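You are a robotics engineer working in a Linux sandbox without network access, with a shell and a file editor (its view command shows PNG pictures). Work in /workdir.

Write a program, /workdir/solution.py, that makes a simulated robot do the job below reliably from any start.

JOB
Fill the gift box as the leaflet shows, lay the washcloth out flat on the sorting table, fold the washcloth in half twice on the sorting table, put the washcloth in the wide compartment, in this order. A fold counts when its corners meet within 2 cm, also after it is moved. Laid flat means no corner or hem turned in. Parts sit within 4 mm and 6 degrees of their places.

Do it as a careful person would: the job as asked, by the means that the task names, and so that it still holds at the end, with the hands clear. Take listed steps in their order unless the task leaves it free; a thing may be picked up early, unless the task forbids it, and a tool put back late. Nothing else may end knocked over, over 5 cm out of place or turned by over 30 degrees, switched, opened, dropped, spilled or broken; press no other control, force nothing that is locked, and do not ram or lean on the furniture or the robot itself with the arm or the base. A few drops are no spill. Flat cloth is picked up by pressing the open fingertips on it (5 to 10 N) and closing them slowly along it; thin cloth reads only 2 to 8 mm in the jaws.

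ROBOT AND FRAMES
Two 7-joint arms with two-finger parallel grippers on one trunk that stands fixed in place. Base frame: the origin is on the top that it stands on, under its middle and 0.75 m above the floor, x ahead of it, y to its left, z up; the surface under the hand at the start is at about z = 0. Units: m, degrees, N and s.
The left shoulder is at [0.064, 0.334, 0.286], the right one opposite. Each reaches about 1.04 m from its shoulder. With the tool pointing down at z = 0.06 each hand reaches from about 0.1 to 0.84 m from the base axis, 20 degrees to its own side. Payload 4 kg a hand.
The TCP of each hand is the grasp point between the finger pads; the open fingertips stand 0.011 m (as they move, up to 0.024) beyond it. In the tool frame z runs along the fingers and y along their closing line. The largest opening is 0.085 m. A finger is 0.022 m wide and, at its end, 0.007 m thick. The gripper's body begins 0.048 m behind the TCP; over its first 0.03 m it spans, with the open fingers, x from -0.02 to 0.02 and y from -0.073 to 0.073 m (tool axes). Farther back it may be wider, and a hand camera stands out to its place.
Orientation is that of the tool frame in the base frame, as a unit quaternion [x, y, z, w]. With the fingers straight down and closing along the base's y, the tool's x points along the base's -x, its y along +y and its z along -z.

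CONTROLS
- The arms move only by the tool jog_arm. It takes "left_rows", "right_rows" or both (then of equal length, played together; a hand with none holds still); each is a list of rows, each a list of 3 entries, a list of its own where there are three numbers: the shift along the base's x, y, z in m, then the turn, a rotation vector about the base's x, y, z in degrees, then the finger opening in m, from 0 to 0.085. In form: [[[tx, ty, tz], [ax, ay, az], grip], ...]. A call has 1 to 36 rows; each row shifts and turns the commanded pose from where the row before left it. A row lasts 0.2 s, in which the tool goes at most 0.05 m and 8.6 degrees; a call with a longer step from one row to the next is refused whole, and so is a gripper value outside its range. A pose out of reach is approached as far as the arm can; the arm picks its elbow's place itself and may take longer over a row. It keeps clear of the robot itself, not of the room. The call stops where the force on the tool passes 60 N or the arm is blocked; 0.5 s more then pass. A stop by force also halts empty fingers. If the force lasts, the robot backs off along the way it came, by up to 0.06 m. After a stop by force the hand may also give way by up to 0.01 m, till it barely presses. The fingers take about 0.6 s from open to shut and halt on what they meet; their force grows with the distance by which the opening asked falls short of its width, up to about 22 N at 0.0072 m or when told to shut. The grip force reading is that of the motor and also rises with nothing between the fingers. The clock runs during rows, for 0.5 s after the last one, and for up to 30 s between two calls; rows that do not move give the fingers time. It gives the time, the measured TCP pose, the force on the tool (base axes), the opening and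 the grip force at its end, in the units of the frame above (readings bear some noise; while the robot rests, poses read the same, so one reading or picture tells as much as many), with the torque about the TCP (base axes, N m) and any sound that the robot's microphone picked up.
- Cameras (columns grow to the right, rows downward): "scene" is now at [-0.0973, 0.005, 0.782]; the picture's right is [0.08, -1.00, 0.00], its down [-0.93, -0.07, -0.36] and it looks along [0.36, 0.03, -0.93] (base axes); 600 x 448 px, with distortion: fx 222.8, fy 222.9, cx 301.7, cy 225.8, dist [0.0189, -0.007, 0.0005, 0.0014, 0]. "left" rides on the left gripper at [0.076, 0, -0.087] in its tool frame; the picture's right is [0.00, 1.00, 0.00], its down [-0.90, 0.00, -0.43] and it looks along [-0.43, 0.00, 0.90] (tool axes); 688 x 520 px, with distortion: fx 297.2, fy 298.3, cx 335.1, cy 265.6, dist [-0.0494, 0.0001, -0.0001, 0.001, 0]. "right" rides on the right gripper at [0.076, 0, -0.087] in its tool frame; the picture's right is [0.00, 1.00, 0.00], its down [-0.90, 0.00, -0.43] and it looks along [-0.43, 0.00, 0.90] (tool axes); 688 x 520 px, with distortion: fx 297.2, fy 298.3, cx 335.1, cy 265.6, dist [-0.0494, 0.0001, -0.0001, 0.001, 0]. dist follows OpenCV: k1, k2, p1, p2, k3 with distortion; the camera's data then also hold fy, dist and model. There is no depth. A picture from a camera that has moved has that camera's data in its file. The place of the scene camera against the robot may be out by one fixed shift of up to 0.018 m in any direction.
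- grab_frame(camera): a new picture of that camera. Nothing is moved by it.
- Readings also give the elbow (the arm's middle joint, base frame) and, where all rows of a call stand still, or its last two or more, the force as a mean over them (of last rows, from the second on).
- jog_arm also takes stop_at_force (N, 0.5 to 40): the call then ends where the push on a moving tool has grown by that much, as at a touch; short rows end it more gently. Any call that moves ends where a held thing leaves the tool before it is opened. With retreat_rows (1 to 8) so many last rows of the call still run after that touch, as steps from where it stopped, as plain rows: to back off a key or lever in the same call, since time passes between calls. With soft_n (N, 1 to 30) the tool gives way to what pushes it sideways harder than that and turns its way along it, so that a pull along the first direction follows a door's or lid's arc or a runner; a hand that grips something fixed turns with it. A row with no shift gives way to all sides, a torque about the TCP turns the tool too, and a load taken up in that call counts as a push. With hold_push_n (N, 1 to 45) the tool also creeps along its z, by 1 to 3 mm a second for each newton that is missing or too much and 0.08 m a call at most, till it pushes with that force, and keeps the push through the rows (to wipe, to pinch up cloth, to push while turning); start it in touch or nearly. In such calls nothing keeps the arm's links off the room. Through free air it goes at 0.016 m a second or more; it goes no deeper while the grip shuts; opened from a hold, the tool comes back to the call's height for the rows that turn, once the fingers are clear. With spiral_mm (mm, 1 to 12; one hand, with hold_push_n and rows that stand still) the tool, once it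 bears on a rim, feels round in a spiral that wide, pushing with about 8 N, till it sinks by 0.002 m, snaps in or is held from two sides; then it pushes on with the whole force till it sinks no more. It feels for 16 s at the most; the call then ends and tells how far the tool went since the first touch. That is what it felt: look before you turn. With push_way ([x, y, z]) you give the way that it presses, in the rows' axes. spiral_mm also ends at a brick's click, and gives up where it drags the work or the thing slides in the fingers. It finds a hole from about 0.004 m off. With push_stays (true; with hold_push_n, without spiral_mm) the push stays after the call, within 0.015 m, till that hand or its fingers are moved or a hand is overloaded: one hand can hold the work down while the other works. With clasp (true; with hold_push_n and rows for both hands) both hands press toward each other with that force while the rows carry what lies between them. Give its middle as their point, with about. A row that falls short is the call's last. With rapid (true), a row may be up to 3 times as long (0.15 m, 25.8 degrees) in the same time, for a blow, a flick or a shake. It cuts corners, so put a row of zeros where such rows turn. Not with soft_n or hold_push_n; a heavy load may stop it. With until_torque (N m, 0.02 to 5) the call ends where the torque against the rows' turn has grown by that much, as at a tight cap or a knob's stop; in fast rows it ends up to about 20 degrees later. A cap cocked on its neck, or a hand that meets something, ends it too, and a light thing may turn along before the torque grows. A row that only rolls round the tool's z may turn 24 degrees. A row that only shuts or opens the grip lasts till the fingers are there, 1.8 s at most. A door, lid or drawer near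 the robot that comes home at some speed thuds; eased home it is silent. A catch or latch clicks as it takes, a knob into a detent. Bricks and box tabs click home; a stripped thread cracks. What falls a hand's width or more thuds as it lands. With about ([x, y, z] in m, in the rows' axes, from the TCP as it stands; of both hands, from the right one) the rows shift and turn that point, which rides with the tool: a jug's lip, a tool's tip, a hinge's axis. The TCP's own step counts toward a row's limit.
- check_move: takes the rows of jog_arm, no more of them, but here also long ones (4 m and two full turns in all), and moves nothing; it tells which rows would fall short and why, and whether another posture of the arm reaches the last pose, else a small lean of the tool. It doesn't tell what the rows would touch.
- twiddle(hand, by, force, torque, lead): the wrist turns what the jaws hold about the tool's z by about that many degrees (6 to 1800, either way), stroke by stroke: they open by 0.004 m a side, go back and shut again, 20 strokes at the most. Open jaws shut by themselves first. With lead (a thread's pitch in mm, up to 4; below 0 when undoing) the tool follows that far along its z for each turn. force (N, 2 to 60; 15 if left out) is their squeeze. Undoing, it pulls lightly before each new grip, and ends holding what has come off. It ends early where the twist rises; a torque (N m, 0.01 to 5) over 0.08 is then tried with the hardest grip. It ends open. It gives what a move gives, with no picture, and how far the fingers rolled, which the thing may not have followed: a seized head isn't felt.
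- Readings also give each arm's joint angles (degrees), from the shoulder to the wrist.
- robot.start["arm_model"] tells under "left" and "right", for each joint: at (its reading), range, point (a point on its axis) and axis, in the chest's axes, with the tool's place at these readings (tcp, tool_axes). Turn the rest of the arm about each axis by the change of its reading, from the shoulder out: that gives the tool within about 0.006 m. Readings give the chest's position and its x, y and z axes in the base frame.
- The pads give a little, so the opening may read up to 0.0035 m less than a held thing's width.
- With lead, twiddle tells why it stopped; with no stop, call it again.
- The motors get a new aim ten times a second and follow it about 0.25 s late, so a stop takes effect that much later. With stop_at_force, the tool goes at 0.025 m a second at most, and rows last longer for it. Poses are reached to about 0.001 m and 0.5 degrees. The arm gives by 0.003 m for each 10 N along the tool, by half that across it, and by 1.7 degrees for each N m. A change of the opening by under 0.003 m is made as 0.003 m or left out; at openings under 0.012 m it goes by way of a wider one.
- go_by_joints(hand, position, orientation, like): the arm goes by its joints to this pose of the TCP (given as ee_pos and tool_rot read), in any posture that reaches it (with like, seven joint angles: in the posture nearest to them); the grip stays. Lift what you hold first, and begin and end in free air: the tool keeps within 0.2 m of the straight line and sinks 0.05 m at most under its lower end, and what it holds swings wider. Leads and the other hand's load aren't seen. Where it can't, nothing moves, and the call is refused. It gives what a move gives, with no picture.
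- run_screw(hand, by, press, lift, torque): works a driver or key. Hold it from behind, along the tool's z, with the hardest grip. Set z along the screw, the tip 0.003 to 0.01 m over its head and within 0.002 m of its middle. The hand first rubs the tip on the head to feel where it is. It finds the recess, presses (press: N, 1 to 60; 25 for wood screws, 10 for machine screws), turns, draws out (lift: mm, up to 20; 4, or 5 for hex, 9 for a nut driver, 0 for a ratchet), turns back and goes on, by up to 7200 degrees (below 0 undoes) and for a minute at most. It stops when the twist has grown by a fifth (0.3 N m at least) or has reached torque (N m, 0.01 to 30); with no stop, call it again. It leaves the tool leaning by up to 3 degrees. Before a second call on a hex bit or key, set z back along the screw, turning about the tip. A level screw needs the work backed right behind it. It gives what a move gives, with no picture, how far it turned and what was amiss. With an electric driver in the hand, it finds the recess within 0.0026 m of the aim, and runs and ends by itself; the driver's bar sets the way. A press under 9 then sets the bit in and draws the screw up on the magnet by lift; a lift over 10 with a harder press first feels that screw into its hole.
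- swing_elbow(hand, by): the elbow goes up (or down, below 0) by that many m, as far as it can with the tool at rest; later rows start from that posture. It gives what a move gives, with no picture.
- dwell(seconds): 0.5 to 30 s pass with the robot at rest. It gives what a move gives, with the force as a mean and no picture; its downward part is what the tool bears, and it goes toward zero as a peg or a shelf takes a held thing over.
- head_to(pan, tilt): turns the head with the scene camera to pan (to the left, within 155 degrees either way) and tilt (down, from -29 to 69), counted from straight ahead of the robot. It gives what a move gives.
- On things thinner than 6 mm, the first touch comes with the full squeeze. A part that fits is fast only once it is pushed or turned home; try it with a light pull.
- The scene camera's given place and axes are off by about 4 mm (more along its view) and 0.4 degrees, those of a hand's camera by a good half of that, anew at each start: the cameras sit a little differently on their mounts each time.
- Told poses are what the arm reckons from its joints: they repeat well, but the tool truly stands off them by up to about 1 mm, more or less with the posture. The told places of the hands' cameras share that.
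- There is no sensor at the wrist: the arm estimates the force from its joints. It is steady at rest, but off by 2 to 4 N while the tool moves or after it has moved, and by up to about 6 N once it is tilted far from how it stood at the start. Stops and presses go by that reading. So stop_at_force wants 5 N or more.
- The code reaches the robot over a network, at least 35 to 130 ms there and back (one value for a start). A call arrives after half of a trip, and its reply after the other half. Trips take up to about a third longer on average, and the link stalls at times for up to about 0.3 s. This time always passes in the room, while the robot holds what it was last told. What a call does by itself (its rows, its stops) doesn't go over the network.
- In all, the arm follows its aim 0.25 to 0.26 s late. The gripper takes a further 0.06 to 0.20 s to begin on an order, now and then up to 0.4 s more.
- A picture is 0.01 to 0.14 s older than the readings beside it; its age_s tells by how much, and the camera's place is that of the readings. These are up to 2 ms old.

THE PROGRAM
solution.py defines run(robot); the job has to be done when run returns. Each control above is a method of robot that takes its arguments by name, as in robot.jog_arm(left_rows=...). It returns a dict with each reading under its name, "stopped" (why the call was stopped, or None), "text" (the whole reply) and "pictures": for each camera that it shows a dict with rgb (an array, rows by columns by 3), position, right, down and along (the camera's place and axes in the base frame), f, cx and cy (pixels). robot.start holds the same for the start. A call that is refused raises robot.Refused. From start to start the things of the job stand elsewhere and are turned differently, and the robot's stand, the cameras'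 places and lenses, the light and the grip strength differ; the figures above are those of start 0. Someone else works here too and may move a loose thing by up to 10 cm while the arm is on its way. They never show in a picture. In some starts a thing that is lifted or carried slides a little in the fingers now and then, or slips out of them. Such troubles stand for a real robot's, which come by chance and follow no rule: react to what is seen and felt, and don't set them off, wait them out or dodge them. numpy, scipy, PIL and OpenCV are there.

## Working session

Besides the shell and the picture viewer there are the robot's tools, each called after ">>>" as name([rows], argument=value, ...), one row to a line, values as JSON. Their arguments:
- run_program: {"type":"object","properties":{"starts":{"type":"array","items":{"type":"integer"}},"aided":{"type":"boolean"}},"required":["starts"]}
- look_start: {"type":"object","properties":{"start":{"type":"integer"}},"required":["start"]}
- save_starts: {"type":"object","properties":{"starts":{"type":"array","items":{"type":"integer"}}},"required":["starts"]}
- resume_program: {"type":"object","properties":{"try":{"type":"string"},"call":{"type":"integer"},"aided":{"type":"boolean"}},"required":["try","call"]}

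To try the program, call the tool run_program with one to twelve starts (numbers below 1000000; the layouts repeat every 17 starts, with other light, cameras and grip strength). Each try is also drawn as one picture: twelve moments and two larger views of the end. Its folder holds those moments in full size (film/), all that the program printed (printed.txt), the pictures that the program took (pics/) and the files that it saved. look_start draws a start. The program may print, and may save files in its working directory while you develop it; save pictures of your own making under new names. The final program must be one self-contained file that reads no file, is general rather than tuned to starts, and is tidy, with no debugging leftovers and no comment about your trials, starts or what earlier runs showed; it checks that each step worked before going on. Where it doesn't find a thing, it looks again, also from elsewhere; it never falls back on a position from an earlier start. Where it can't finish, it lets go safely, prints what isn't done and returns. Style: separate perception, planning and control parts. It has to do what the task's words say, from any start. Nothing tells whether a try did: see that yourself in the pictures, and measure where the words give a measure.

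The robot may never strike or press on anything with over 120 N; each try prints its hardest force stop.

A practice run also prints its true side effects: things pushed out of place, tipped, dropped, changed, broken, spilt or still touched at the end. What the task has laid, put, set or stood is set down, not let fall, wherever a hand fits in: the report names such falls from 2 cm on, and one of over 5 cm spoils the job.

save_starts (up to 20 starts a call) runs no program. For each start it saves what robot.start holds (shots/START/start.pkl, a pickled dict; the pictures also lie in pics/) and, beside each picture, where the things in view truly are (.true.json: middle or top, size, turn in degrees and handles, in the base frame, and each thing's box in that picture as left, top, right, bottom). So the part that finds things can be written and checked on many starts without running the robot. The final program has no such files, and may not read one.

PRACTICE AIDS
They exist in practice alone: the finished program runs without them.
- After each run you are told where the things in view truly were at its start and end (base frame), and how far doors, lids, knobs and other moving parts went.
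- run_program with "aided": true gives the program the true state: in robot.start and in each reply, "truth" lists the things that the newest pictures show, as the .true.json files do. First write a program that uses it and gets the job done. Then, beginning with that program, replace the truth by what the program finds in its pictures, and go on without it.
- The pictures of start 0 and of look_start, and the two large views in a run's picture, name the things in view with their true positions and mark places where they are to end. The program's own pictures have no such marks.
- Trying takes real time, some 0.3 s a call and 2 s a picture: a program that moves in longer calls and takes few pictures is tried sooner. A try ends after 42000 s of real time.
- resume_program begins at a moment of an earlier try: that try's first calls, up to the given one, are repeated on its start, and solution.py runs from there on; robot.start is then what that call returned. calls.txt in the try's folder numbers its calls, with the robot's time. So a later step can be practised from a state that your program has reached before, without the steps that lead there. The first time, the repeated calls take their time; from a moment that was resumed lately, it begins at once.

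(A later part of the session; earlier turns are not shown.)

```bash
cd /workdir; cat src/h_cloth_seen.py src/j_room.py src/k_box_plan.py
```

```text
# ======================================================================================
# Perception: the washcloth
# ======================================================================================

PINK = 0.26
END_FROM_FOLD = 0.066
# Heights at which the rim of the folded cloth shows.
ONE_FOLD, TWO_FOLDS = 0.011, 0.02


@dataclass
class Corner:
    """A convex corner of the cloth's outline."""
    point: np.ndarray
    inward: float
    angle: float
    blunt: float
    index: int

    @property
    def flaw(self):
        """0 for a crisp right angle, 1 and more for what is unlike the corner of a hem."""
        return max(abs(self.angle - 88) / 20, self.blunt / 0.006)


class Outline:
    """The cloth's rim on the table: evenly spaced points, anticlockwise."""

    SPACING = 0.002

    def __init__(self, points, seen):
        lengths = np.r_[0, np.cumsum(np.linalg.norm(np.diff(points, axis=0), axis=1))]
        along = np.arange(0, lengths[-1], self.SPACING)
        self.points = np.column_stack([np.interp(along, lengths, points[:, k]) for k in range(3)])
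        self.seen = np.interp(along, lengths, seen.astype(float)) > 0.99
        moments = cv2.moments(self.points[:, :2].astype(np.float32) * 1000)
        self.area = moments["m00"] / 1e6
        self.centre = np.array([moments["m10"], moments["m01"], 0]) / moments["m00"] / 1000

    @property
    def whole(self):
        return self.seen.mean() > 0.97

    def stretch(self, index, start, end):
        """Indices of the points from `start` to `end` metres along the rim from `index`."""
        steps = np.arange(round(start / self.SPACING), round(end / self.SPACING) + 1)
        return (index + steps) % len(self.points)

    def line(self, index, start, end):
        """Middle and direction of the rim over a stretch."""
        points = self.points[self.stretch(index, start, end)]
        way = np.linalg.svd(points - points.mean(0))[2][0]
        return points.mean(0), way * np.sign(way @ (points[-1] - points[0]))

    def along(self, corner, length):
        """The point on the rim that is `length` metres, anticlockwise, from a corner."""
        middle, way = self.line(corner.index, length - 0.025, length + 0.025)
        return middle + way * (length - (middle - corner.point) @ way)

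    @cached_property
    def corners(self):
        reach = round(0.016 / self.SPACING)
        back = self.points - np.roll(self.points, reach, 0)
        ahead = np.roll(self.points, -reach, 0) - self.points
        turn = np.degrees(np.arctan2(np.cross(back, ahead)[:, 2], (back * ahead).sum(1)))
        peaks = (turn > 35) & (turn == ndimage.maximum_filter1d(turn, 2 * reach + 1, mode="wrap"))
        found = []
        for index in np.flatnonzero(peaks):
            if not self.seen[self.stretch(index, -0.012, 0.012)].all():
                continue
            (a, into), (b, out) = self.line(index, -0.03, -0.005), self.line(index, 0.005, 0.03)
            angle = 180 - wrap(bearing(out) - bearing(into)) % 360
            if not 15 < angle < 150:
                continue
            apex = crossing(a, into, b, out)
            inward = out - into
            near = self.points[self.stretch(index, -0.012, 0.012)]
            blunt = max(0.0, ((near - apex) @ unit(bearing(inward))).min())
            point = apex + unit(bearing(inward)) * max(0.0, blunt - 0.0015)
            found.append(Corner(point, bearing(inward), angle, blunt, int(index)))
        return found

    def corner_near(self, point, within, flaw=math.inf):
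        near = [corner for corner in self.corners
                if span(corner.point, point) < within and corner.flaw < flaw]
        return min(near, key=lambda corner: span(corner.point, point), default=None)

    def rectangle(self):
        """Frame and sides of the tightest rectangle around the rim."""
        centre, sides, yaw = cv2.minAreaRect(self.points[:, :2].astype(np.float32) * 1000)
        return Frame(at_height(centre, 0) / 1000, yaw), np.array(sides) / 1000


def find_cloth(view, room, z=0.004):
    """Outline of the largest pink patch that is not among the jars, or None."""
    free = view.past_fingers & (cv2.blur(view.rgb.max(2), (3, 3)) > 0.22 * np.median(view.rgb))
    pink = (view.magenta > PINK) & (view.log_rgb[..., 0] > view.log_rgb[..., 2] - 0.05)
    mask = cv2.morphologyEx((pink & free).astype(np.uint8), cv2.MORPH_OPEN, np.ones((2, 2)))
    mask = np.roll(mask, (-1, -1), (0, 1)) | mask & pink
    open_view = cv2.erode(free.astype(np.uint8), np.ones((7, 7)), borderValue=0)
    best = None
    for contour in cv2.findContours(mask, cv2.RETR_EXTERNAL, cv2.CHAIN_APPROX_NONE)[0]:
        pixels = contour[::-1 if cv2.contourArea(contour, True) > 0 else 1, 0]
        if cv2.contourArea(contour) < 150 or (view.rays(pixels)[:, 2] > -0.2).any():
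            continue
        smooth = ndimage.gaussian_filter1d(pixels.astype(float), 1.0, axis=0, mode="wrap")
        outline = Outline(view.on_level(smooth, z), open_view[pixels[:, 1], pixels[:, 0]] > 0)
        if (outline.area > 0.0012 and not room.among_jars(outline.centre)
                and (best is None or outline.area > best.area)):
            best = outline
    return best


def flat_corners(outline):
    """The four corners, anticlockwise, if the outline is that of the whole cloth lying flat."""
    corners = sorted((corner for corner in outline.corners if corner.flaw < 1.3),
                     key=lambda corner: -span(corner.point, outline.centre))[:4]
    corners.sort(key=lambda corner: corner.index)
    if len(corners) < 4 or outline.area < 0.93 * CLOTH_SIDE ** 2:
        return None
    sides = [span(a.point, b.point) for a, b in zip(corners, corners[1:] + corners[:1])]
    return corners if min(sides) > CLOTH_SIDE - 0.018 else None


def cloth_frame(outline, near_yaw):
    """Frame and sides of the rectangle around the cloth, with its u near `near_yaw`."""
    frame, sides = outline.rectangle()
    yaw = near_yaw + wrap(frame.yaw - near_yaw, 90)
    return Frame(frame.origin, yaw), sides if abs(wrap(yaw - frame.yaw, 180)) < 45 else sides[::-1]


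def far_end(outline, near_yaw):
    """Frame of a cloth folded once, and the middle of its end that faces the box.

    Both are measured from the fold, whose corners are crisp even where the layers are not flush.
    """
    frame, sides = cloth_frame(outline, near_yaw)
    corners = [outline.corner_near(frame.to_base([*(sides * [side, 1] / 2), 0]), 0.03) for side in (-1, 1)]
    if None in corners:
        raise Failed("the folded cloth has no square corners")
    return (Frame(frame.origin, bearing(corners[1].point - corners[0].point)),
            outline.along(corners[1], -END_FROM_FOLD))


def corner_stack(outline, box):
    """Where the four corners of the pad lie in the box: away from the divider, toward the robot."""
    local = box.to_local(outline.points)[:, :2] * (1, -1)
    near = np.linalg.norm(local - local[local.sum(1).argmin()], axis=1) < 0.035
    return (local[near].min(0) + (0.009, 0.005)) * (1, -1)


def free_hems(outline):
    """Pairs of crisp corners, in anticlockwise order, with a whole straight hem between them."""
    crisp = [corner for corner in outline.corners if corner.flaw < 1]
    pairs = []
    for a, b in zip(crisp, crisp[1:] + crisp[:1]):
        length = span(a.point, b.point)
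        along_rim = (b.index - a.index) % len(outline.points) * outline.SPACING
        if abs(length - CLOTH_SIDE) < 0.025 and along_rim < 1.12 * length:
            pairs.append((a, b))
    return pairs


# ======================================================================================
# Planning: room and reach
# ======================================================================================

PARKED = {"left": Pose(np.array([0.42, 0.12, 0.38]), 150.0, np.zeros(3), WIDE_OPEN),
          "right": Pose(np.array([0.25, -0.7, 0.28]), 135.0, np.zeros(3), WIDE_OPEN)}


@lru_cache
def hand_hull(opening):
    """Points on the outside of the gripper, its camera and the wrist, in the tool frame."""
    tip, half = finger_length(opening), opening / 2
    edge = np.array([[0.011, half + 0.007, tip], [0.011, half + 0.012, tip - 0.036],
                     [0.02, half + 0.029, tip - 0.041], [0.02, 0.063 + half / 4, -0.055],
                     [0.02, 0.063 + half / 4, -0.065], [0.03, 0.045, -0.085]])
    finger = np.concatenate([np.linspace(a, b, count, endpoint=False)
                             for a, b, count in zip(edge, edge[1:], (8, 4, 4, 2, 4))] + [edge[-1:]])
    fingers = [finger * [x, y, 1] for x in (-1, -0.33, 0.33, 1) for y in (-1, 1)]
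    blocks = [list(itertools.product(*sides)) for sides in (
        ((0.064, 0.098), (-0.016, 0.016), (-0.113, -0.08)),
        ((-0.056, -0.028), (-0.02, 0.02), (-0.117, -0.08)),
        ((0.078,), (-0.046, 0, 0.046), (-0.166, -0.14)))]
    wrist = [unit(angle) * POST_RADIUS + UP * z for angle in range(0, 360, 45)
             for z in np.arange(-0.31, -0.09, 0.035)]
    return np.concatenate(fingers + blocks + [wrist])


def block_distance(points, low, high):
    beyond = np.maximum(np.subtract(low, points), np.subtract(points, high))
    return np.linalg.norm(np.maximum(beyond, 0), axis=-1) + np.minimum(beyond.max(-1), 0)


def post_distance(points, foot, radius, height):
    aside = np.linalg.norm(points[..., :2] - np.asarray(foot)[:2], axis=-1) - radius
    return np.maximum(aside, points[..., 2] - height)


class Room:
    """What the hands and the cloth have to keep clear of."""

    def __init__(self):
        self.leaflet = None
        self.box = None
        self.jars = {}
        self.partitions = []

    def move_box(self, box):
        """The jars share the board with the box."""
        self.jars = {colour: lid.carried(self.box, box) for colour, lid in self.jars.items()}
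        self.box = box

    def note_packed(self, part):
        top = part.goal(self.box)
        if part.colour:
            self.jars[part.colour] = top
        else:
            ends = [top.at(side * part.length / 2, 0) for side in (-1, 1)]
            self.partitions.append(tuple(self.box.to_local(ends)))

    def over_box(self, point):
        return (abs(self.box.to_local(point)[:2]) < BOX_HALF).all()

    def among_jars(self, point):
        u, v, _ = self.box.to_local(point)
        return abs(u) < BOX_HALF[0] + 0.03 and -BOX_HALF[1] - 0.06 < v < DIVIDER

    @staticmethod
    def to_robot(points, reserve):
        mast = np.minimum(post_distance(points, (0, 0), POST_RADIUS, 0.06),
                          block_distance(points, (-0.1, -0.028, 0.05), (0.066, 0.028, 0.1)))
        pole = block_distance(points, (-0.12, -0.025, 0.1), (0.015, 0.025, 0.6))
        return np.minimum.reduce([mast, pole] + [
            post_distance(points, SHOULDER[hand], POST_RADIUS, 0.33) - reserve for hand in HANDS])

    def to_leaflet(self, points):
        u, v, z = np.moveaxis(self.leaflet.to_local(points), -1, 0)
        front = (z * LEAFLET_RIDGE - v * LEAFLET_HEIGHT) / math.hypot(LEAFLET_RIDGE, LEAFLET_HEIGHT)
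        faces = np.maximum.reduce([front, v - LEAFLET_DEPTH, z - LEAFLET_HEIGHT])
        side = abs(u) - LEAFLET_HALF_WIDTH
        return np.where((side > 0) & (faces > 0), np.hypot(side, faces), np.maximum(side, faces))

    def to_box(self, points):
        local = self.box.to_local(points)
        return np.minimum(
            block_distance(local, (*-BOX_HALF, -1), (*BOX_HALF, BOX_RIM)),
            block_distance(local, (*(-BOX_HALF - 0.012), -1), (*(BOX_HALF + 0.012), 0.02)))

    def to_walls(self, points):
        """Distance to the open box: its floor, its walls and the strips that are in it."""
        local = self.box.to_local(points)
        ends = [(start, end) for start, end, _ in box_walls()] + self.partitions
        return np.minimum.reduce([local[..., 2] - BOX_FLOOR] + [
            block_distance(local, np.minimum(start, end) - [0.002, 0.002, 1],
                           np.maximum(start, end) + [0.002, 0.002, 0]) for start, end in ends])

    def distance(self, points, reserve=0.0, inside=False):
        points = np.asarray(points)
        distances = [self.to_robot(points, reserve)]
        if self.leaflet:
            distances.append(self.to_leaflet(points))
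        if self.box:
            distances.append(self.to_walls(points) if inside else self.to_box(points))
        for lid in self.jars.values():
            local = lid.to_local(points)
            distances += [np.maximum(post_distance(local, (0, 0), radius, top), -JAR_HEIGHT - local[..., 2])
                          for radius, top in ((LID_RADIUS + 0.001, 0.0), (JAR_RADIUS, -0.016))]
        return np.minimum.reduce(distances)

    def clearance(self, *poses, inside=False):
        """Least room around the hand; the robot keeps a reserve of its own from its posts."""
        hulls = [pose.p + hand_hull(pose.grip) @ pose.rot.T for pose in poses]
        return self.distance(np.concatenate(hulls), 0.013, inside).min()


def in_reach(hand, pose):
    """Whether the arm, elbow up, can take the pose with the yaw as it is counted."""
    wrist = wrist_of(pose)
    if not 0.252 < math.dist(wrist, SHOULDER[hand]) < UPPER_ARM + FOREARM - 0.008:
        return False
    forearm = (wrist - highest_elbow(hand, pose)) / FOREARM
    bend = math.degrees(math.acos(np.clip(forearm @ pose.rot[:, 2], -1, 1)))
    return bend < 114 and 10 < pose.yaw - wrist_bearing(hand, pose) < 350


def leans(most, step=5):
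    """Level lean vectors up to `most` degrees, the smallest first."""
    return [np.zeros(3)] + [unit(way) * size for size in range(step, most + 1, step)
                            for way in range(0, 360, 30)]


def plan_pose(room, hand, tip, yaw, lean=(0, 0, 0), grips=(0.0,), margin=0.008, most=40):
    """The pose nearest to the wanted lean that has its fingertips at `tip`, or None."""
    for extra in leans(most):
        poses = [Pose.from_tip(tip, yaw, extra + lean, grip) for grip in grips]
        if in_reach(hand, poses[0]) and room.clearance(*poses) > margin:
            return poses[0]
    return None


def plan_view(room, hand, target, height, yaws):
    """An open hand whose camera is `height` above `target`, with it in the free part of the picture."""
    for extra in leans(30):
        for yaw in yaws:
            pose = Pose(np.zeros(3), yaw, extra, WIDE_OPEN)
            camera = pose.rot @ [CAMERA_OFFSET, 0, -CAMERA_HEIGHT]
            sight = pose.rot @ [-0.14, 0, 1]
            pose = wound(hand, pose.shifted(target - camera - sight * height))
            if in_reach(hand, pose) and room.clearance(pose) > 0.025:
                return pose
    raise Failed("no place to look from")


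def plan_route(room, start, goal, lowest=0.09):
    """Poses that lead from `start` to `goal` over whatever stands between."""
    def clear(a, b):
        return room.clearance(*(a.blend(b, share) for share in np.linspace(0, 1, 13)))

    need = min(0.025, room.clearance(start) - 0.003, room.clearance(goal) - 0.003)
    for height in np.arange(lowest, 0.4, 0.04):
        up = start.raised(max(0.0, height - start.p[2]))
        over = goal.raised(max(0.0, height - goal.p[2]))
        if clear(up, over) > need:
            break
    return [pose for pose, end in ((up, start), (over, goal)) if pose.p[2] > end.p[2]] + [goal]


# ======================================================================================
# Planning: the parts of the gift box
# ======================================================================================

CARRY_HEIGHT = 0.094

# Shifts along and across the hand's plane that are tried in turn where a part does not go in.
STRIP_OFFSETS = ((0, 0), (0, 0), (0, 0.001), (0, -0.001), (0.001, 0), (-0.001, 0), (0, 0.002), (0, -0.002))
JAR_OFFSETS = ((0, 0), (0.004, 0), (-0.004, 0), (0, 0.003), (0, -0.003))


@dataclass
class Part:
    """A strip (with a length) or a jar (with a colour), and its place in the box's frame."""
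    name: str
    place: tuple
    length: float = 0.0
    colour: str = ""

    @property
    def height(self):
        return JAR_HEIGHT if self.colour else STRIP_HEIGHT

    @property
    def width(self):
        return 2 * LID_RADIUS if self.colour else STRIP_THICKNESS

    def goal(self, box):
        """The frame on its top when it is in its place."""
        u, v, turn = self.place
        return Frame(box.at(u, v, BOX_FLOOR + self.height), box.yaw + turn)


def plan_parts(rows):
    """The parts in the order of the leaflet; `rows` are the colours that it shows."""
    inner = BOX_HALF - BOX_WALL
    u, v = (inner[0] + SLOT_OFFSET) / 2, (inner[1] + NARROW_MIDDLE) / 2 + 0.0007
    return ([Part("long strip", (0, NARROW_MIDDLE, 0), LONG_STRIP)]
            + [Part("short strip", (side * SLOT_OFFSET, NARROW_MIDDLE, 90), SHORT_STRIP)
               for side in (-1, 1)]
            + [Part(colour + " jar", (column * u, NARROW_MIDDLE + side * v, 0), colour=colour)
               for row, side in zip(rows, (1, -1)) for colour, column in zip(row, (-1, 0, 1))])


@dataclass
class Grasp:
    """The right hand on a part: fingertips `along` its u and `depth` under its top, leant along u.

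    The fingers come onto the part `wide` open.
    """
    along: float
    depth: float
    lean: float
    width: float
    wide: float = WIDE_OPEN

    def pose(self, frame, opening=0.0):
        local = Pose.from_tip((self.along, 0, -self.depth), 0.0, unit(0) * self.lean, self.width)
        return wound("right", Pose.from_rotation(frame.to_base(local.p), frame.axes.T @ local.rot,
                                                 0.0, opening))

    def as_taken(self, frame, pose):
        """The grasp that a hand at `pose` has on the part at `frame`."""
        tip, way = frame.to_local(pose.opened(self.width).tip), frame.axes @ pose.rot[:, 2]
        return replace(self, along=tip[0], depth=-tip[2], lean=math.degrees(math.atan2(way[0], -way[2])))

    @property
    def loose(self):
        """The opening with which the fingers let go of the part."""
        return max(0.013, self.width + 0.005)


def grasp_room(room, grasp, frame, opening):
    """Room around the hand on its way down onto `frame`; negative where it does not reach."""
    poses = [grasp.pose(frame, opening).raised(by) for by in (0, 0.03, 0.09)]
    if not all(in_reach("right", pose) for pose in poses):
        return -1.0
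    return room.clearance(*poses, inside=True)


def plan_grasp(room, part, seen, goal):
    """A grasp that fits at both ends, with the part's frames there turned to suit it."""
    turns = range(0, 360, 15 if part.colour else 180)
    alongs = (0.0,) if part.length != SHORT_STRIP else (-0.032, -0.026, -0.02, 0.02, 0.026, 0.032)
    options = []
    for lean, along, turn in itertools.product(range(-40, 41, 4), alongs, turns):
        depth = (0.024 if part.length == LONG_STRIP else 0.016) - 0.011 * abs(math.sin(math.radians(lean)))
        grasp, end = Grasp(along, depth, lean, part.width), goal.moved((0, 0, 0), turn)
        clear = grasp_room(room, grasp, end, grasp.loose)
        if clear > 0.001:
            options.append((abs(lean) + 300 * abs(along) - 2500 * min(clear, 0.008), grasp, end))
    options.sort(key=lambda option: option[0])
    for wide, (_, grasp, end) in itertools.product((0.01 + 1.2 * part.width, 0.007 + part.width), options[:60]):
        grasp = replace(grasp, wide=max(wide, grasp.loose))
        starts = [(min(grasp_room(room, grasp, start, grasp.wide), 0.012), start)
                  for start in (replace(seen, yaw=(end if part.colour else seen).yaw + turn)
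                                for turn in turns)]
        clear, start = max(starts, key=lambda pair: pair[0] - 1e-5 * abs(
            grasp.pose(pair[1]).yaw - grasp.pose(end).yaw))
        if clear > 0.003:
            print("  grasp", part.name, grasp, "yaws %.0f %.0f" % (grasp.pose(start).yaw, grasp.pose(end).yaw), "room %.4f %.4f" % (clear, grasp_room(room, grasp, end, grasp.loose))) #DBG
            return grasp, start, end
    raise Failed(f"no room to take the {part.name}")


def plan_carry(grasp, part, start, end):
    """Poses that lift the part, turn it upright and bring it over its place."""
    top = CARRY_HEIGHT + part.height
    first, last = grasp.pose(start), grasp.pose(end)
    turn = last.yaw - first.yaw
    over = [grasp.pose(Frame(at_height((1 - share) * start.origin + share * end.origin, top),
                             start.yaw + turned * turn))
            for share, turned in ((0.0, 0.0), (0.25, 0.5), (0.5, 1.0), (1.0, 1.0))]
    return [first.raised(0.02)] + over


def plan_entry(grasp, part, end):
    """Poses that bring the part's foot under the rim. A strip has hardly any room at its ends,
    so one end dips in first and goes up to its wall before the other follows."""
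    rise = BOX_RIM - BOX_FLOOR
    if part.colour:
        return [grasp.pose(end).raised(rise + 0.004)]
    corner, pitch = np.array([-part.length / 2, 0, -part.height]), -math.degrees(0.008 / part.length)
    marks = [(0.003, 0.004, pitch), (0.003, -0.004, pitch), (-0.0008, -0.004, pitch),
             (-0.0008, -0.004, 0), (0.0, -0.0045, 0)]
    return [grasp.pose(end.moved(corner + [along, 0, rise + z], 0, pitch).moved(-corner))
            for along, z, pitch in marks]


def plan_aside(pose, box, side):
    """From above a strip, a step toward the box's middle (1) or away from it (-1) to see its face."""
    across = unit(pose.yaw + 90)
    return pose.shifted(across * math.copysign(0.035, side * across @ (box.origin - pose.p)))


def plan_hover(room, lid, yaws):
    """An open hand above a jar, which its camera then sees at a slant."""
    for yaw in yaws:
        pose = plan_pose(room, "right", lid + UP * 0.075, yaw, grips=(WIDE_OPEN,), most=10)
        if pose:
            return pose
    return plan_view(room, "right", lid, 0.18, yaws)
```

```bash
cd /workdir; cat src/k_cloth_plan.py src/n_worker.py
```

```text
# ======================================================================================
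# Planning: the washcloth
# ======================================================================================

# The cloth is worked on between the camera mast and the post of the right arm.
LANE = at_height(SHOULDER["right"] * 0.45, 0)
HEM_IN_HAND = CLOTH_SIDE - 0.021
SLACK_HEM = HEM_IN_HAND - 0.04


@dataclass
class Pinch:
    """One finger pins the cloth inside its rim and the other sweeps the rim against it."""
    point: np.ndarray
    inward: float
    yaw: float
    lean: np.ndarray
    depth: float = 0.028
    opening: float = 0.038
    height: float = 0.022

    def pose(self, opening, z=0.0):
        pose = Pose.from_tip(at_height(self.point + unit(self.inward) * self.depth, z),
                             self.yaw, self.lean, opening)
        across = pose.rot[:, 1] * np.sign(pose.rot[:, 1] @ unit(self.inward))
        return pose.shifted(-across * opening / 2)


def plan_pinch(room, hand, point, inward, suits=None, lean=0.0, swings=(0, 15, -15), **size):
    """The best pinch of the rim at `point` that is clear and that `suits` what follows."""
    options = sorted(itertools.product(swings, (0, -4, 3), (0, 5, -5, 10, -10, 15, -15)),
                     key=lambda o: abs(o[0]) / 3 + abs(o[1]) + abs(o[2]))
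    for swing, more, aside in options:
        way = inward + swing
        for side in (90, -90):
            pinch = Pinch(point, way, way + side,
                          unit(way) * (lean + more) + unit(way + 90) * aside, **size)
            pinch.yaw = wound(hand, pinch.pose(0.0)).yaw
            poses = [pinch.pose(pinch.opening, 0.003), pinch.pose(0.0, 0.003)]
            if (all(in_reach(hand, pose) for pose in poses + [poses[0].raised(0.07)])
                    and room.clearance(*poses) > 0.002 and (suits is None or suits(pinch))):
                return pinch
    return None


def plan_lane(room):
    """The longest free strip of table through the lane: its far end and its bearing."""
    best = None
    for way in range(-24, 13, 3):
        along = np.arange(0.1, 0.31, 0.005)
        free = room.distance(LANE + along[:, None] * unit(way) + UP * 0.01) > 0.055
        length = along[np.argmin(np.r_[free[:-1], False])]
        if best is None or length - 0.0005 * abs(way + 6) > best[0]:
            best = length - 0.0005 * abs(way + 6), LANE + unit(way) * length, way
    return best[1:]


def plan_way(room, hand, marks, lean=(0, 0, 0), most=40):
    """Poses through `marks`, pairs of a place for the fingertips and a yaw, leant as needed."""
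    poses = []
    for tip, yaw in marks:
        pose = plan_pose(room, hand, tip, yaw, poses[-1].lean * 0.7 if poses else lean,
                         margin=0.01, most=most)
        if pose is None:
            raise Failed("no room to carry the cloth")
        poses.append(pose)
    return poses


def plan_trail(room, lane):
    """The left hand hangs the cloth over the far end of the lane and trails it to the near end."""
    far, way = lane
    marks = [(0.0, 0.385), (0.01, 0.35), (0.12, 0.25), (0.18, 0.195), (0.24, 0.14), (0.33, 0.035)]
    return plan_way(room, "left", [(far - unit(way) * along + UP * z, way + 90 - 60 * along)
                                   for along, z in marks])


def plan_flank_pinches(room, outline, end, held):
    """Pinches for the right hand beside the trail's end, those far off the cloth's diagonal first."""
    axis, options = Frame(held, bearing(end.point - held)), []
    for along in (-0.08, -0.065, -0.05, 0.05, 0.065, 0.08):
        point, way = outline.line(end.index, along - 0.012, along + 0.012)
        options.append((abs(axis.to_local(point)[1]), point, bearing(way) + 90))
    pinches = (plan_pinch(room, "right", point, inward, lambda pinch: 60 < pinch.yaw < 240)
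               for _, point, inward in sorted(options, key=lambda option: -option[0]))
    return filter(None, pinches)


def plan_drape(room, spread, right_yaw):
    """Hung between the hands, the cloth is draped so that its lowest corner lands in the open."""
    shared = [(0.05, 0.31), (0.125, 0.3), (0.125, 0.26), (0.04, 0.2), (-0.025, 0.13)]
    left = [spread.at(-0.115, v, z) for v, z in shared + [(-0.1, 0.04)]]
    right = [spread.at(0.135, v, z) for v, z in shared] + [spread.at(0.115, -0.05, 0.045)]
    return {"left": plan_way(room, "left", [(tip, spread.yaw + 90) for tip in left]),
            "right": plan_way(room, "right", [(tip, right_yaw) for tip in right])}


def plan_nudge(room):
    """Poses that ease the leaflet back where it leaves too little table for the cloth, or None."""
    u, v, _ = room.leaflet.to_local(SHOULDER["right"])
    by = min(0.038, v + POST_RADIUS + CLOTH_SIDE + 0.052)
    if by < 0.008:
        return None
    z = 0.03
    touch = z * LEAFLET_RIDGE / LEAFLET_HEIGHT - 0.011
    return [wound("left", Pose.from_tip(room.leaflet.at(u, touch + push, z), room.leaflet.yaw + 90))
            for push in (-0.015, by)]


def plan_spread(room):
    """Where the flat cloth has most room. The frame's v points from the robot to the leaflet."""
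    side = np.linspace(-1, 1, 11)
    rim = np.concatenate([np.column_stack(pair) for one in (np.ones(11), -np.ones(11))
                          for pair in ((side, one), (one, side))]) * CLOTH_SIDE / 2
    rim = np.column_stack([rim, np.full(len(rim), 0.003)])
    u, v = np.meshgrid(np.arange(-0.08, 0.081, 0.008), np.arange(-0.03, 0.031, 0.002))
    shifts = np.column_stack([u.ravel(), v.ravel(), np.zeros(u.size)])
    best = None
    for turn in range(-12, 13, 3):
        post = Frame(at_height(SHOULDER["right"], 0), room.leaflet.yaw + turn)
        centres = post.to_base(shifts + [-0.05, POST_RADIUS + CLOTH_SIDE / 2 + 0.02, 0])
        points = centres[:, None] + rim @ post.axes
        far_corners = room.to_leaflet(points[:, [0, 10]]).min(1) - 0.008
        mast = np.linalg.norm(points[..., :2], axis=-1).min(1) - POST_RADIUS
        hand = room.to_robot(centres + [0.11, -CLOTH_SIDE / 2, 0.2] @ post.axes, 0.03)
        tight = np.minimum.reduce([room.distance(points).min(1), far_corners, hand])
        score = (np.minimum(tight, 0.02) + 0.15 * np.minimum(mast, 0.05)
                 + 0.1 * np.minimum(room.to_box(points).min(1), 0.04) - 0.0001 * abs(turn))
        if best is None or score.max() > best[0]:
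            best = score.max(), Frame(centres[score.argmax()], post.yaw)
    return best[1]


SIDE = {"left": -1, "right": 1}


def square_yaw(hand, pinch, hem, spread):
    """Yaw at which the hem that leaves a pinch toward `hem` runs untwisted to the other hand."""
    wanted = spread.yaw + 90 + 90 * SIDE[hand]
    pad_end = pinch.inward + math.copysign(90, wrap(hem - pinch.inward))
    return pinch.yaw + wrap(wanted - hem) + wrap(hem - pad_end)


def plan_hem_pinch(room, hand, corner, far_end, spread, either_way=True):
    """A pinch of `corner` that lets the hem toward `far_end` be laid; with its square yaw."""
    hem = bearing(far_end - corner.point)
    wanted = (0, 180) if hand == "left" and either_way else (180,)

    def suits(pinch):
        return any(abs(square_yaw(hand, pinch, hem, spread) - spread.yaw - turn) < 1
                   for turn in wanted)

    pinch = plan_pinch(room, hand, corner.point, corner.inward, suits)
    return pinch and (pinch, square_yaw(hand, pinch, hem, spread))


def plan_set_down(room, hand, tip, square, turn, lean):
    """Pose that sets a held corner down, turned from the `square` yaw by as much of `turn` as fits."""
    for most in (15, 40):
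        for share in (1.0, 0.6, 1.4, 1.8, 0.2):
            pose = plan_pose(room, hand, tip, square + turn * share, lean, (0.0, 0.018), 0.003, most)
            if pose is not None:
                return pose
    raise Failed("no room to set the cloth down")


def plan_stretch(spread, squares, width):
    """Poses in which the hands hold one hem `width` long, with the cloth hanging free."""
    return {hand: Pose.from_tip(spread.at(SIDE[hand] * width / 2 + 0.015, 0.05, 0.29),
                                squares[hand] - 20 * SIDE[hand], unit(spread.yaw - 90) * 5)
            for hand in HANDS}


def plan_lay(room, spread, squares, width):
    """Paths on which both hands hang the cloth by one hem and lay it down on `spread`."""
    hanging = CLOTH_SIDE - 0.02
    marks = [(0.09, 0.04), (0.0, 0.03), (0.0, 0.012), (0.045, -0.03), (0.09, -0.073),
             (0.135, -0.118), (0.18, -0.163), (0.215, -0.2)]
    paths = {}
    for hand, side in SIDE.items():
        def tip(along, z):
            return spread.at(side * width / 2, along - CLOTH_SIDE / 2, z)
        end = plan_set_down(room, hand, tip(hanging + 0.003, 0.008), squares[hand], -45 * side,
                            np.zeros(3))
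        yaws = np.interp([along for along, _ in marks], (0.1, hanging),
                         (squares[hand] - 20 * side, end.yaw))
        paths[hand] = plan_way(room, hand, [(tip(along, hanging + above), yaw)
                                            for (along, above), yaw in zip(marks, yaws)]) + [end]
    return paths


def plan_far_pinches(room, outline, near_yaw):
    """Frame of the flat cloth and, for each hand, a far corner's pinch and square yaw; or None."""
    cloth, half = cloth_frame(outline, near_yaw)[0], CLOTH_SIDE / 2
    far = {hand: outline.corner_near(cloth.at(side * half, half), 0.04) for hand, side in SIDE.items()}
    if None in far.values():
        return None
    plans = {hand: plan_hem_pinch(room, hand, far[hand], far[OTHER[hand]].point, cloth, False)
             for hand in HANDS}
    return (cloth, plans) if all(plans.values()) else None


def plan_draw_back(room, cloth, strip, squares):
    """Paths that lift the far hem, draw the cloth onto `strip` and bring the hem half way back."""
    hem, turn = strip.to_local(cloth.at(0, CLOTH_SIDE / 2))[1], strip.yaw - cloth.yaw
    marks = [(cloth, 0.016, CLOTH_SIDE / 2 - 0.017, 0.03, 0.0, -35), (strip, 0.012, hem - 0.012, 0.055, turn, -25),
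             (strip, 0.008, 0.172, 0.14, turn, 5), (strip, 0.008, 0.11, 0.125, turn, 20)]
    return {hand: plan_way(room, hand, [
        (frame.at(side * (HEM_IN_HAND - slack) / 2, v, z), squares[hand] + turned + side * twist)
        for frame, slack, v, z, turned, twist in marks]) for hand, side in SIDE.items()}


@dataclass
class Landing:
    """Where a held rim is to be set down: the pinch to undo there, and the way it comes from."""
    pinch: Pinch
    z: float
    back: float

    def beside(self, room, hand, marks):
        tip = self.pinch.pose(0.0, self.z).tip
        return plan_way(room, hand, [(tip + unit(self.back) * along + UP * above, self.pinch.yaw)
                                     for along, above in marks], most=25)

    def approach(self, room, hand):
        return self.beside(room, hand, ((0.05, 0.065), (0.012, 0.03), (0.004, 0.015)))

    def release(self, room, hand):
        """Down, open and away; the inner finger stays put meanwhile, so that it drags nothing."""
        openings = (0.0, 0.012, 0.022, 0.03, 0.03)
        clear = plan_pose(room, hand, self.pinch.pose(0.0, self.z).tip, self.pinch.yaw,
                          grips=(0.0, openings[-1]), margin=0.004, most=25)
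        if clear is None:
            raise Failed("no room to set the fold down")
        poses = [replace(self.pinch, lean=clear.lean).pose(opening, self.z) for opening in openings]
        away = self.beside(room, hand, ((0.03, 0.08),))[0].opened(openings[-1])
        return poses + [poses[-1].raised(0.02), away]


def first_fold_landings(lower, strip):
    """Both far corners go onto the near ones in `lower`, a little toward the second fold's end.

    The layer that ends up inside the second fold takes a shorter way round than the outer one.
    A cloth that has swung off `strip` is held deeper by one hand, which shifts its corners.
    """
    hem = Frame(at_height((lower["left"] + lower["right"]) / 2, 0),
                bearing(lower["right"] - lower["left"]))
    swing = np.clip(strip.to_local(hem.origin)[0], -0.03, 0.03)
    ahead, skew = 0.008 + 0.2 * swing, 0.25 * swing - 0.001
    return {hand: Landing(Pinch(hem.at(side * (CLOTH_SIDE / 2 + 0.004) - ahead, -skew * side),
                                hem.yaw + 90 + 45 * side, hem.yaw + 180 + 45 * side, np.zeros(3)),
                          0.02, hem.yaw + 75) for hand, side in SIDE.items()}


def second_fold_landing(point, yaw):
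    return Landing(Pinch(at_height(point, 0), yaw, yaw + 90, np.zeros(3), 0.039), 0.026, yaw)


def end_pinch(point, yaw, lean=10):
    """The pinch that takes both layers at the end of a cloth folded once along `yaw`."""
    return Pinch(point, yaw + 180, yaw + 90, unit(yaw + 180) * lean, 0.034, 0.045)


def plan_second_fold(room, point, yaw):
    """The pinch at the end near the box, and the poses that draw the cloth on and turn it back;
    None if the box is in the hand's way."""
    for lean in (10, 7):
        pinch = end_pinch(point, yaw, lean)
        if room.clearance(pinch.pose(pinch.opening, 0.003)) > 0.002:
            marks = [(at_height(point + unit(yaw) * along, z), pinch.yaw)
                     for along, z in ((-0.031, 0.05), (0.009, 0.135), (-0.046, 0.125))]
            return pinch, plan_way(room, "left", marks, pinch.lean)
    return None


def plan_slide(room, strip, point):
    """Poses, one to a row, that slide the cloth away from the box till its end at `point` is free."""
    for length in np.arange(0.015, 0.061, 0.005):
        if plan_second_fold(room, point - unit(strip.yaw) * (length - 0.006), strip.yaw):
            start = plan_pose(room, "left", strip.at(length - 0.075, 0), strip.yaw + 180, grips=(0.06,))
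            if start:
                return [start.opened(0.06).shifted(-unit(strip.yaw) * along)
                        for along in np.linspace(0, length, 6)]
    raise Failed("no room to take the end of the cloth")


def plan_strip(room, spread):
    """Where the cloth should lie after its first fold, so that the hand gets at both its ends."""
    best, half = None, CLOTH_SIDE / 2
    rim = [(u, v, 0.01) for u in np.linspace(-half, half, 7) for v in (0, 0.04, 0.09, half + 0.005)]
    for u, v in itertools.product(np.arange(-0.06, 0.031, 0.004), np.arange(-0.04, 0.011, 0.005)):
        strip = Frame(spread.at(u, v), spread.yaw)
        pinch = end_pinch(strip.at(half + 0.003, half / 2), strip.yaw, 7)
        set_down = [Pose.from_tip(strip.at(along - half, aside, z), strip.yaw + 135, grip=0.03)
                    for along, aside, z in ((0.005, 0.02, 0.02), (0.018, 0.07, 0.085))]
        rooms = [room.distance(strip.to_base(rim)).min() - 0.004,
                 room.clearance(pinch.pose(pinch.opening, 0.003)) + 0.022, room.clearance(*set_down)]
        score = min(*rooms, 0.025) + 0.2 * np.minimum(rooms, 0.04).sum() - 0.02 * abs(u)
        if best is None or score > best[0]:
            best = score, strip, rooms
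    print("  strip", ab(best[1].origin), np.round(best[2], 3)) #DBG
    return best[1]


def plan_stow(room, pad, sides):
    """The pinch that takes all four layers at the first fold, toward which the u of `pad` points,
    and the poses that lift the pad, draw it taut over the box's rim and let go of it."""
    box, turn = room.box, wrap(room.box.yaw - pad.yaw)

    def way(pinch, aside):
        start, lean, v = pinch.pose(0.0).tip, unit(box.yaw) * -12, WIDE_MIDDLE + aside - 0.005
        marks = [(start + UP * z, pinch.yaw, pinch.lean) for z in (0.05, 0.11, 0.17)]
        marks += [(box.at(u, v, z), pinch.yaw + turn, lean) for u, z in (
            (-0.09, 0.165), (-0.06, 0.15), (-0.045, 0.125), (-0.01, 0.09), (0.013, 0.05),
            (0.024, 0.027), (0.034, 0.022))]
        poses = [plan_pose(room, "right", *mark, margin=-1) for mark in marks]
        return poses if all(poses) else None

    for aside in (0.025, 0.035, 0.01):
        pinch = plan_pinch(room, "right", pad.at(sides[0] / 2, aside), pad.yaw + 180,
                           lambda pinch: way(pinch, aside), 12, (0,), depth=0.039, opening=0.053, height=0.05)
        if pinch:
            poses = way(pinch, aside)
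            end = poses[-1]
            undo = Pinch(end.tip + unit(box.yaw) * pinch.depth, box.yaw + 180, end.yaw, end.lean, pinch.depth)
            release = [undo.pose(opening, end.tip[2] + 0.1 * opening) for opening in (0.02, 0.028, 0.028)]
            return pinch, poses, release + [release[-1].raised(0.03), release[-1].raised(0.09)]
    raise Failed("the folded cloth is out of reach")


def plan_tuck(box, stack):
    """Poses that press on the pad and slide its corners, now at `stack`, up to the wall behind them."""
    def at(u, z):
        tip = box.at(u + 0.055, stack[1] - 0.05, BOX_FLOOR + z)
        return wound("right", Pose.from_tip(tip, box.yaw + 180, grip=0.03))

    home = min(stack[0], BOX_WALL - BOX_HALF[0] - 0.003)
    return [at(stack[0], 0.06), at(stack[0], 0.013), at(home, 0.013), at(home, 0.03), at(home, 0.09)]


def plan_fetch(room, point, spread):
    """Poses that gather up the cloth at `point` in the wide compartment and carry it to the table."""
    box = room.box
    u, v, _ = np.clip(box.to_local(point), (-0.025, WIDE_MIDDLE - 0.04, 0), (0.025, WIDE_MIDDLE + 0.04, 0))
    pinch = Pinch(box.at(u + 0.03, v), box.yaw + 180, box.yaw + 90, np.zeros(3), 0.06, 0.06, 0.06)
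    marks = [box.at(u, v, 0.32), spread.at(0.03, 0.03, 0.32), spread.at(0.0, 0.03, 0.05)]
    return pinch, plan_way(room, "right", [(tip, box.yaw + 135) for tip in marks])
# ======================================================================================
# The job: getting to know the table
# ======================================================================================

class Worker:
    """What the steps of the job share: the arms, the room and the ways between places."""

    def __init__(self, arms, room):
        self.arms, self.room = arms, room

    def travel(self, hand, goal, step=0.045):
        """An arm that falls short gets a second go with its elbow raised."""
        with suppress(Stopped):
            return self.arms.go(hand, *plan_route(self.room, self.arms.pose(hand), goal), step=step)
        self.arms.raise_elbow(hand)
        self.arms.go(hand, *plan_route(self.room, self.arms.pose(hand), goal), step=step)

    def park(self, hand):
        arms = self.arms
        if span(arms.pose(hand).p, PARKED[hand].p) < 0.02:
            return
        try:
            self.travel(hand, PARKED[hand])
        except Stopped:
            if self.room.clearance(arms.pose(hand)) < 0.1 or arms.pose(hand).p[2] < 0.2:
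                raise
        arms.raise_elbow(hand)
        arms.unwind(hand, PARKED[hand])

    def look_from(self, hand, pose):
        self.travel(hand, pose)
        return self.arms.look(hand)

    def look_at(self, hand, target, height, yaws):
        return self.look_from(hand, plan_view(self.room, hand, np.asarray(target), height, yaws))

    def follow_box(self, view):
        """Measure the box again in a picture of the right hand: it stands on a loose board."""
        old = self.room.box
        fit = fit_box([view], old)
        print("  box", fit and (np.round((fit.frame.origin - old.origin) * 1e3, 1), "%.2f" % (fit.frame.yaw - old.yaw), fit.pieces)) #DBG
        if fit is None:
            target = old.at(0, 0, BOX_RIM)
            fit = spot_box(self.look_at("right", target, 0.35, [self.arms.pose("right").yaw]), target)
            if fit is None:
                raise Failed("the box is not in sight")
        self.room.move_box(fit.frame)

    def let_down(self):
        """Set down whatever the hands still hold right where they are, and raise them."""
        for hand in HANDS:
            with suppress(Failed):
                pose = self.arms.pose(hand)
                if self.arms.grips_something(hand):
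                    self.arms.probe({hand: pose.raised(-pose.tip[2])})
                    self.arms.set_grip(hand, min(self.arms.opening(hand) + 0.015, WIDE_OPEN))
                pose = self.arms.pose(hand)
                self.arms.go(hand, pose.raised(max(0.0, 0.2 - pose.p[2])))

    def find_leaflet(self):
        """Look from high above, ahead of the robot first and then to the sides."""
        for x, y in ((0.3, -0.13), (0.3, 0.05), (0.4, -0.25), (0.2, -0.1), (0.45, 0.1)):
            view = self.look_at("left", (x, y, 0), 0.5, (225, 180, 270))
            fit = spot_leaflet(view, (x, y))
            if fit:
                self.room.leaflet = fit.frame
                return
        raise Failed("the leaflet is not in sight")


class Survey(Worker):

    def rise(self):
        """Nothing is known of the table yet, so the hands first go straight up."""
        poses = {hand: self.arms.pose(hand) for hand in HANDS}
        with suppress(Stopped):
            self.arms.move({hand: [pose.raised(max(0.0, 0.36 - pose.p[2]))]
                            for hand, pose in poses.items()})

    def find_box(self):
        """Measure the box; its rim and floor also tell how the right camera sits and tints."""
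        for x, y in ((0.38, -0.5), (0.3, -0.35), (0.5, -0.35), (0.25, -0.6), (0.5, -0.6)):
            overview = self.look_at("right", (x, y, 0), 0.45, (45, 90, 135))
            fit = spot_box(overview, (x, y))
            if fit:
                self.room.box = box = fit.frame
                views = [self.look_at("right", box.at(0.02, -0.05, BOX_RIM), height, [box.yaw + turn])
                         for height, turn in ((0.2, 90), (0.17, 180), (0.2, 270))]
                fit = fit_box([overview] + views, box, mount_free=True)
            if fit:
                self.room.box, self.arms.mount["right"] = fit.frame, fit.mount
                self.arms.cast["right"] = white_of(views[0], fit.frame)
                print("box", ab(fit.frame.origin), fit.frame.yaw, fit.agreement, fit.mount) #DBG
                return
        raise Failed("the gift box is not in sight")

    def adjust_left_camera(self):
        box = self.room.box
        view = self.look_at("left", box.at(0, 0.03, BOX_RIM), 0.24, [box.yaw + 180, box.yaw + 270])
        fit = fit_box([view], box, NO_PLAY, mount_free=True)
        if fit:
            self.arms.mount["left"] = fit.mount
        self.arms.cast["left"] = white_of(view, box)

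    def read_leaflet(self):
        for u, height in ((0.1, 0.27), (0.13, 0.23), (-0.1, 0.27), (0.0, 0.33)):
            leaflet = self.room.leaflet
            view = self.look_at("left", leaflet.at(u, 0, 0.04), height, [leaflet.yaw + 270])
            rows = read_plan(view, leaflet)
            if rows:
                return rows
            self.find_leaflet()
        raise Failed("the leaflet's plan could not be read")

    def explore(self, look_at_parts):
        """Find everything on the table; returns the rows of jars that the leaflet shows."""
        for tries_left in (2, 1, 0):
            try:
                self.rise()
                self.find_leaflet()
                self.park("left")
                self.find_box()
                look_at_parts()
                self.adjust_left_camera()
                return self.read_leaflet()
            except Failed as trouble:
                if not tries_left:
                    raise
                print("Looking around once more:", trouble)
```

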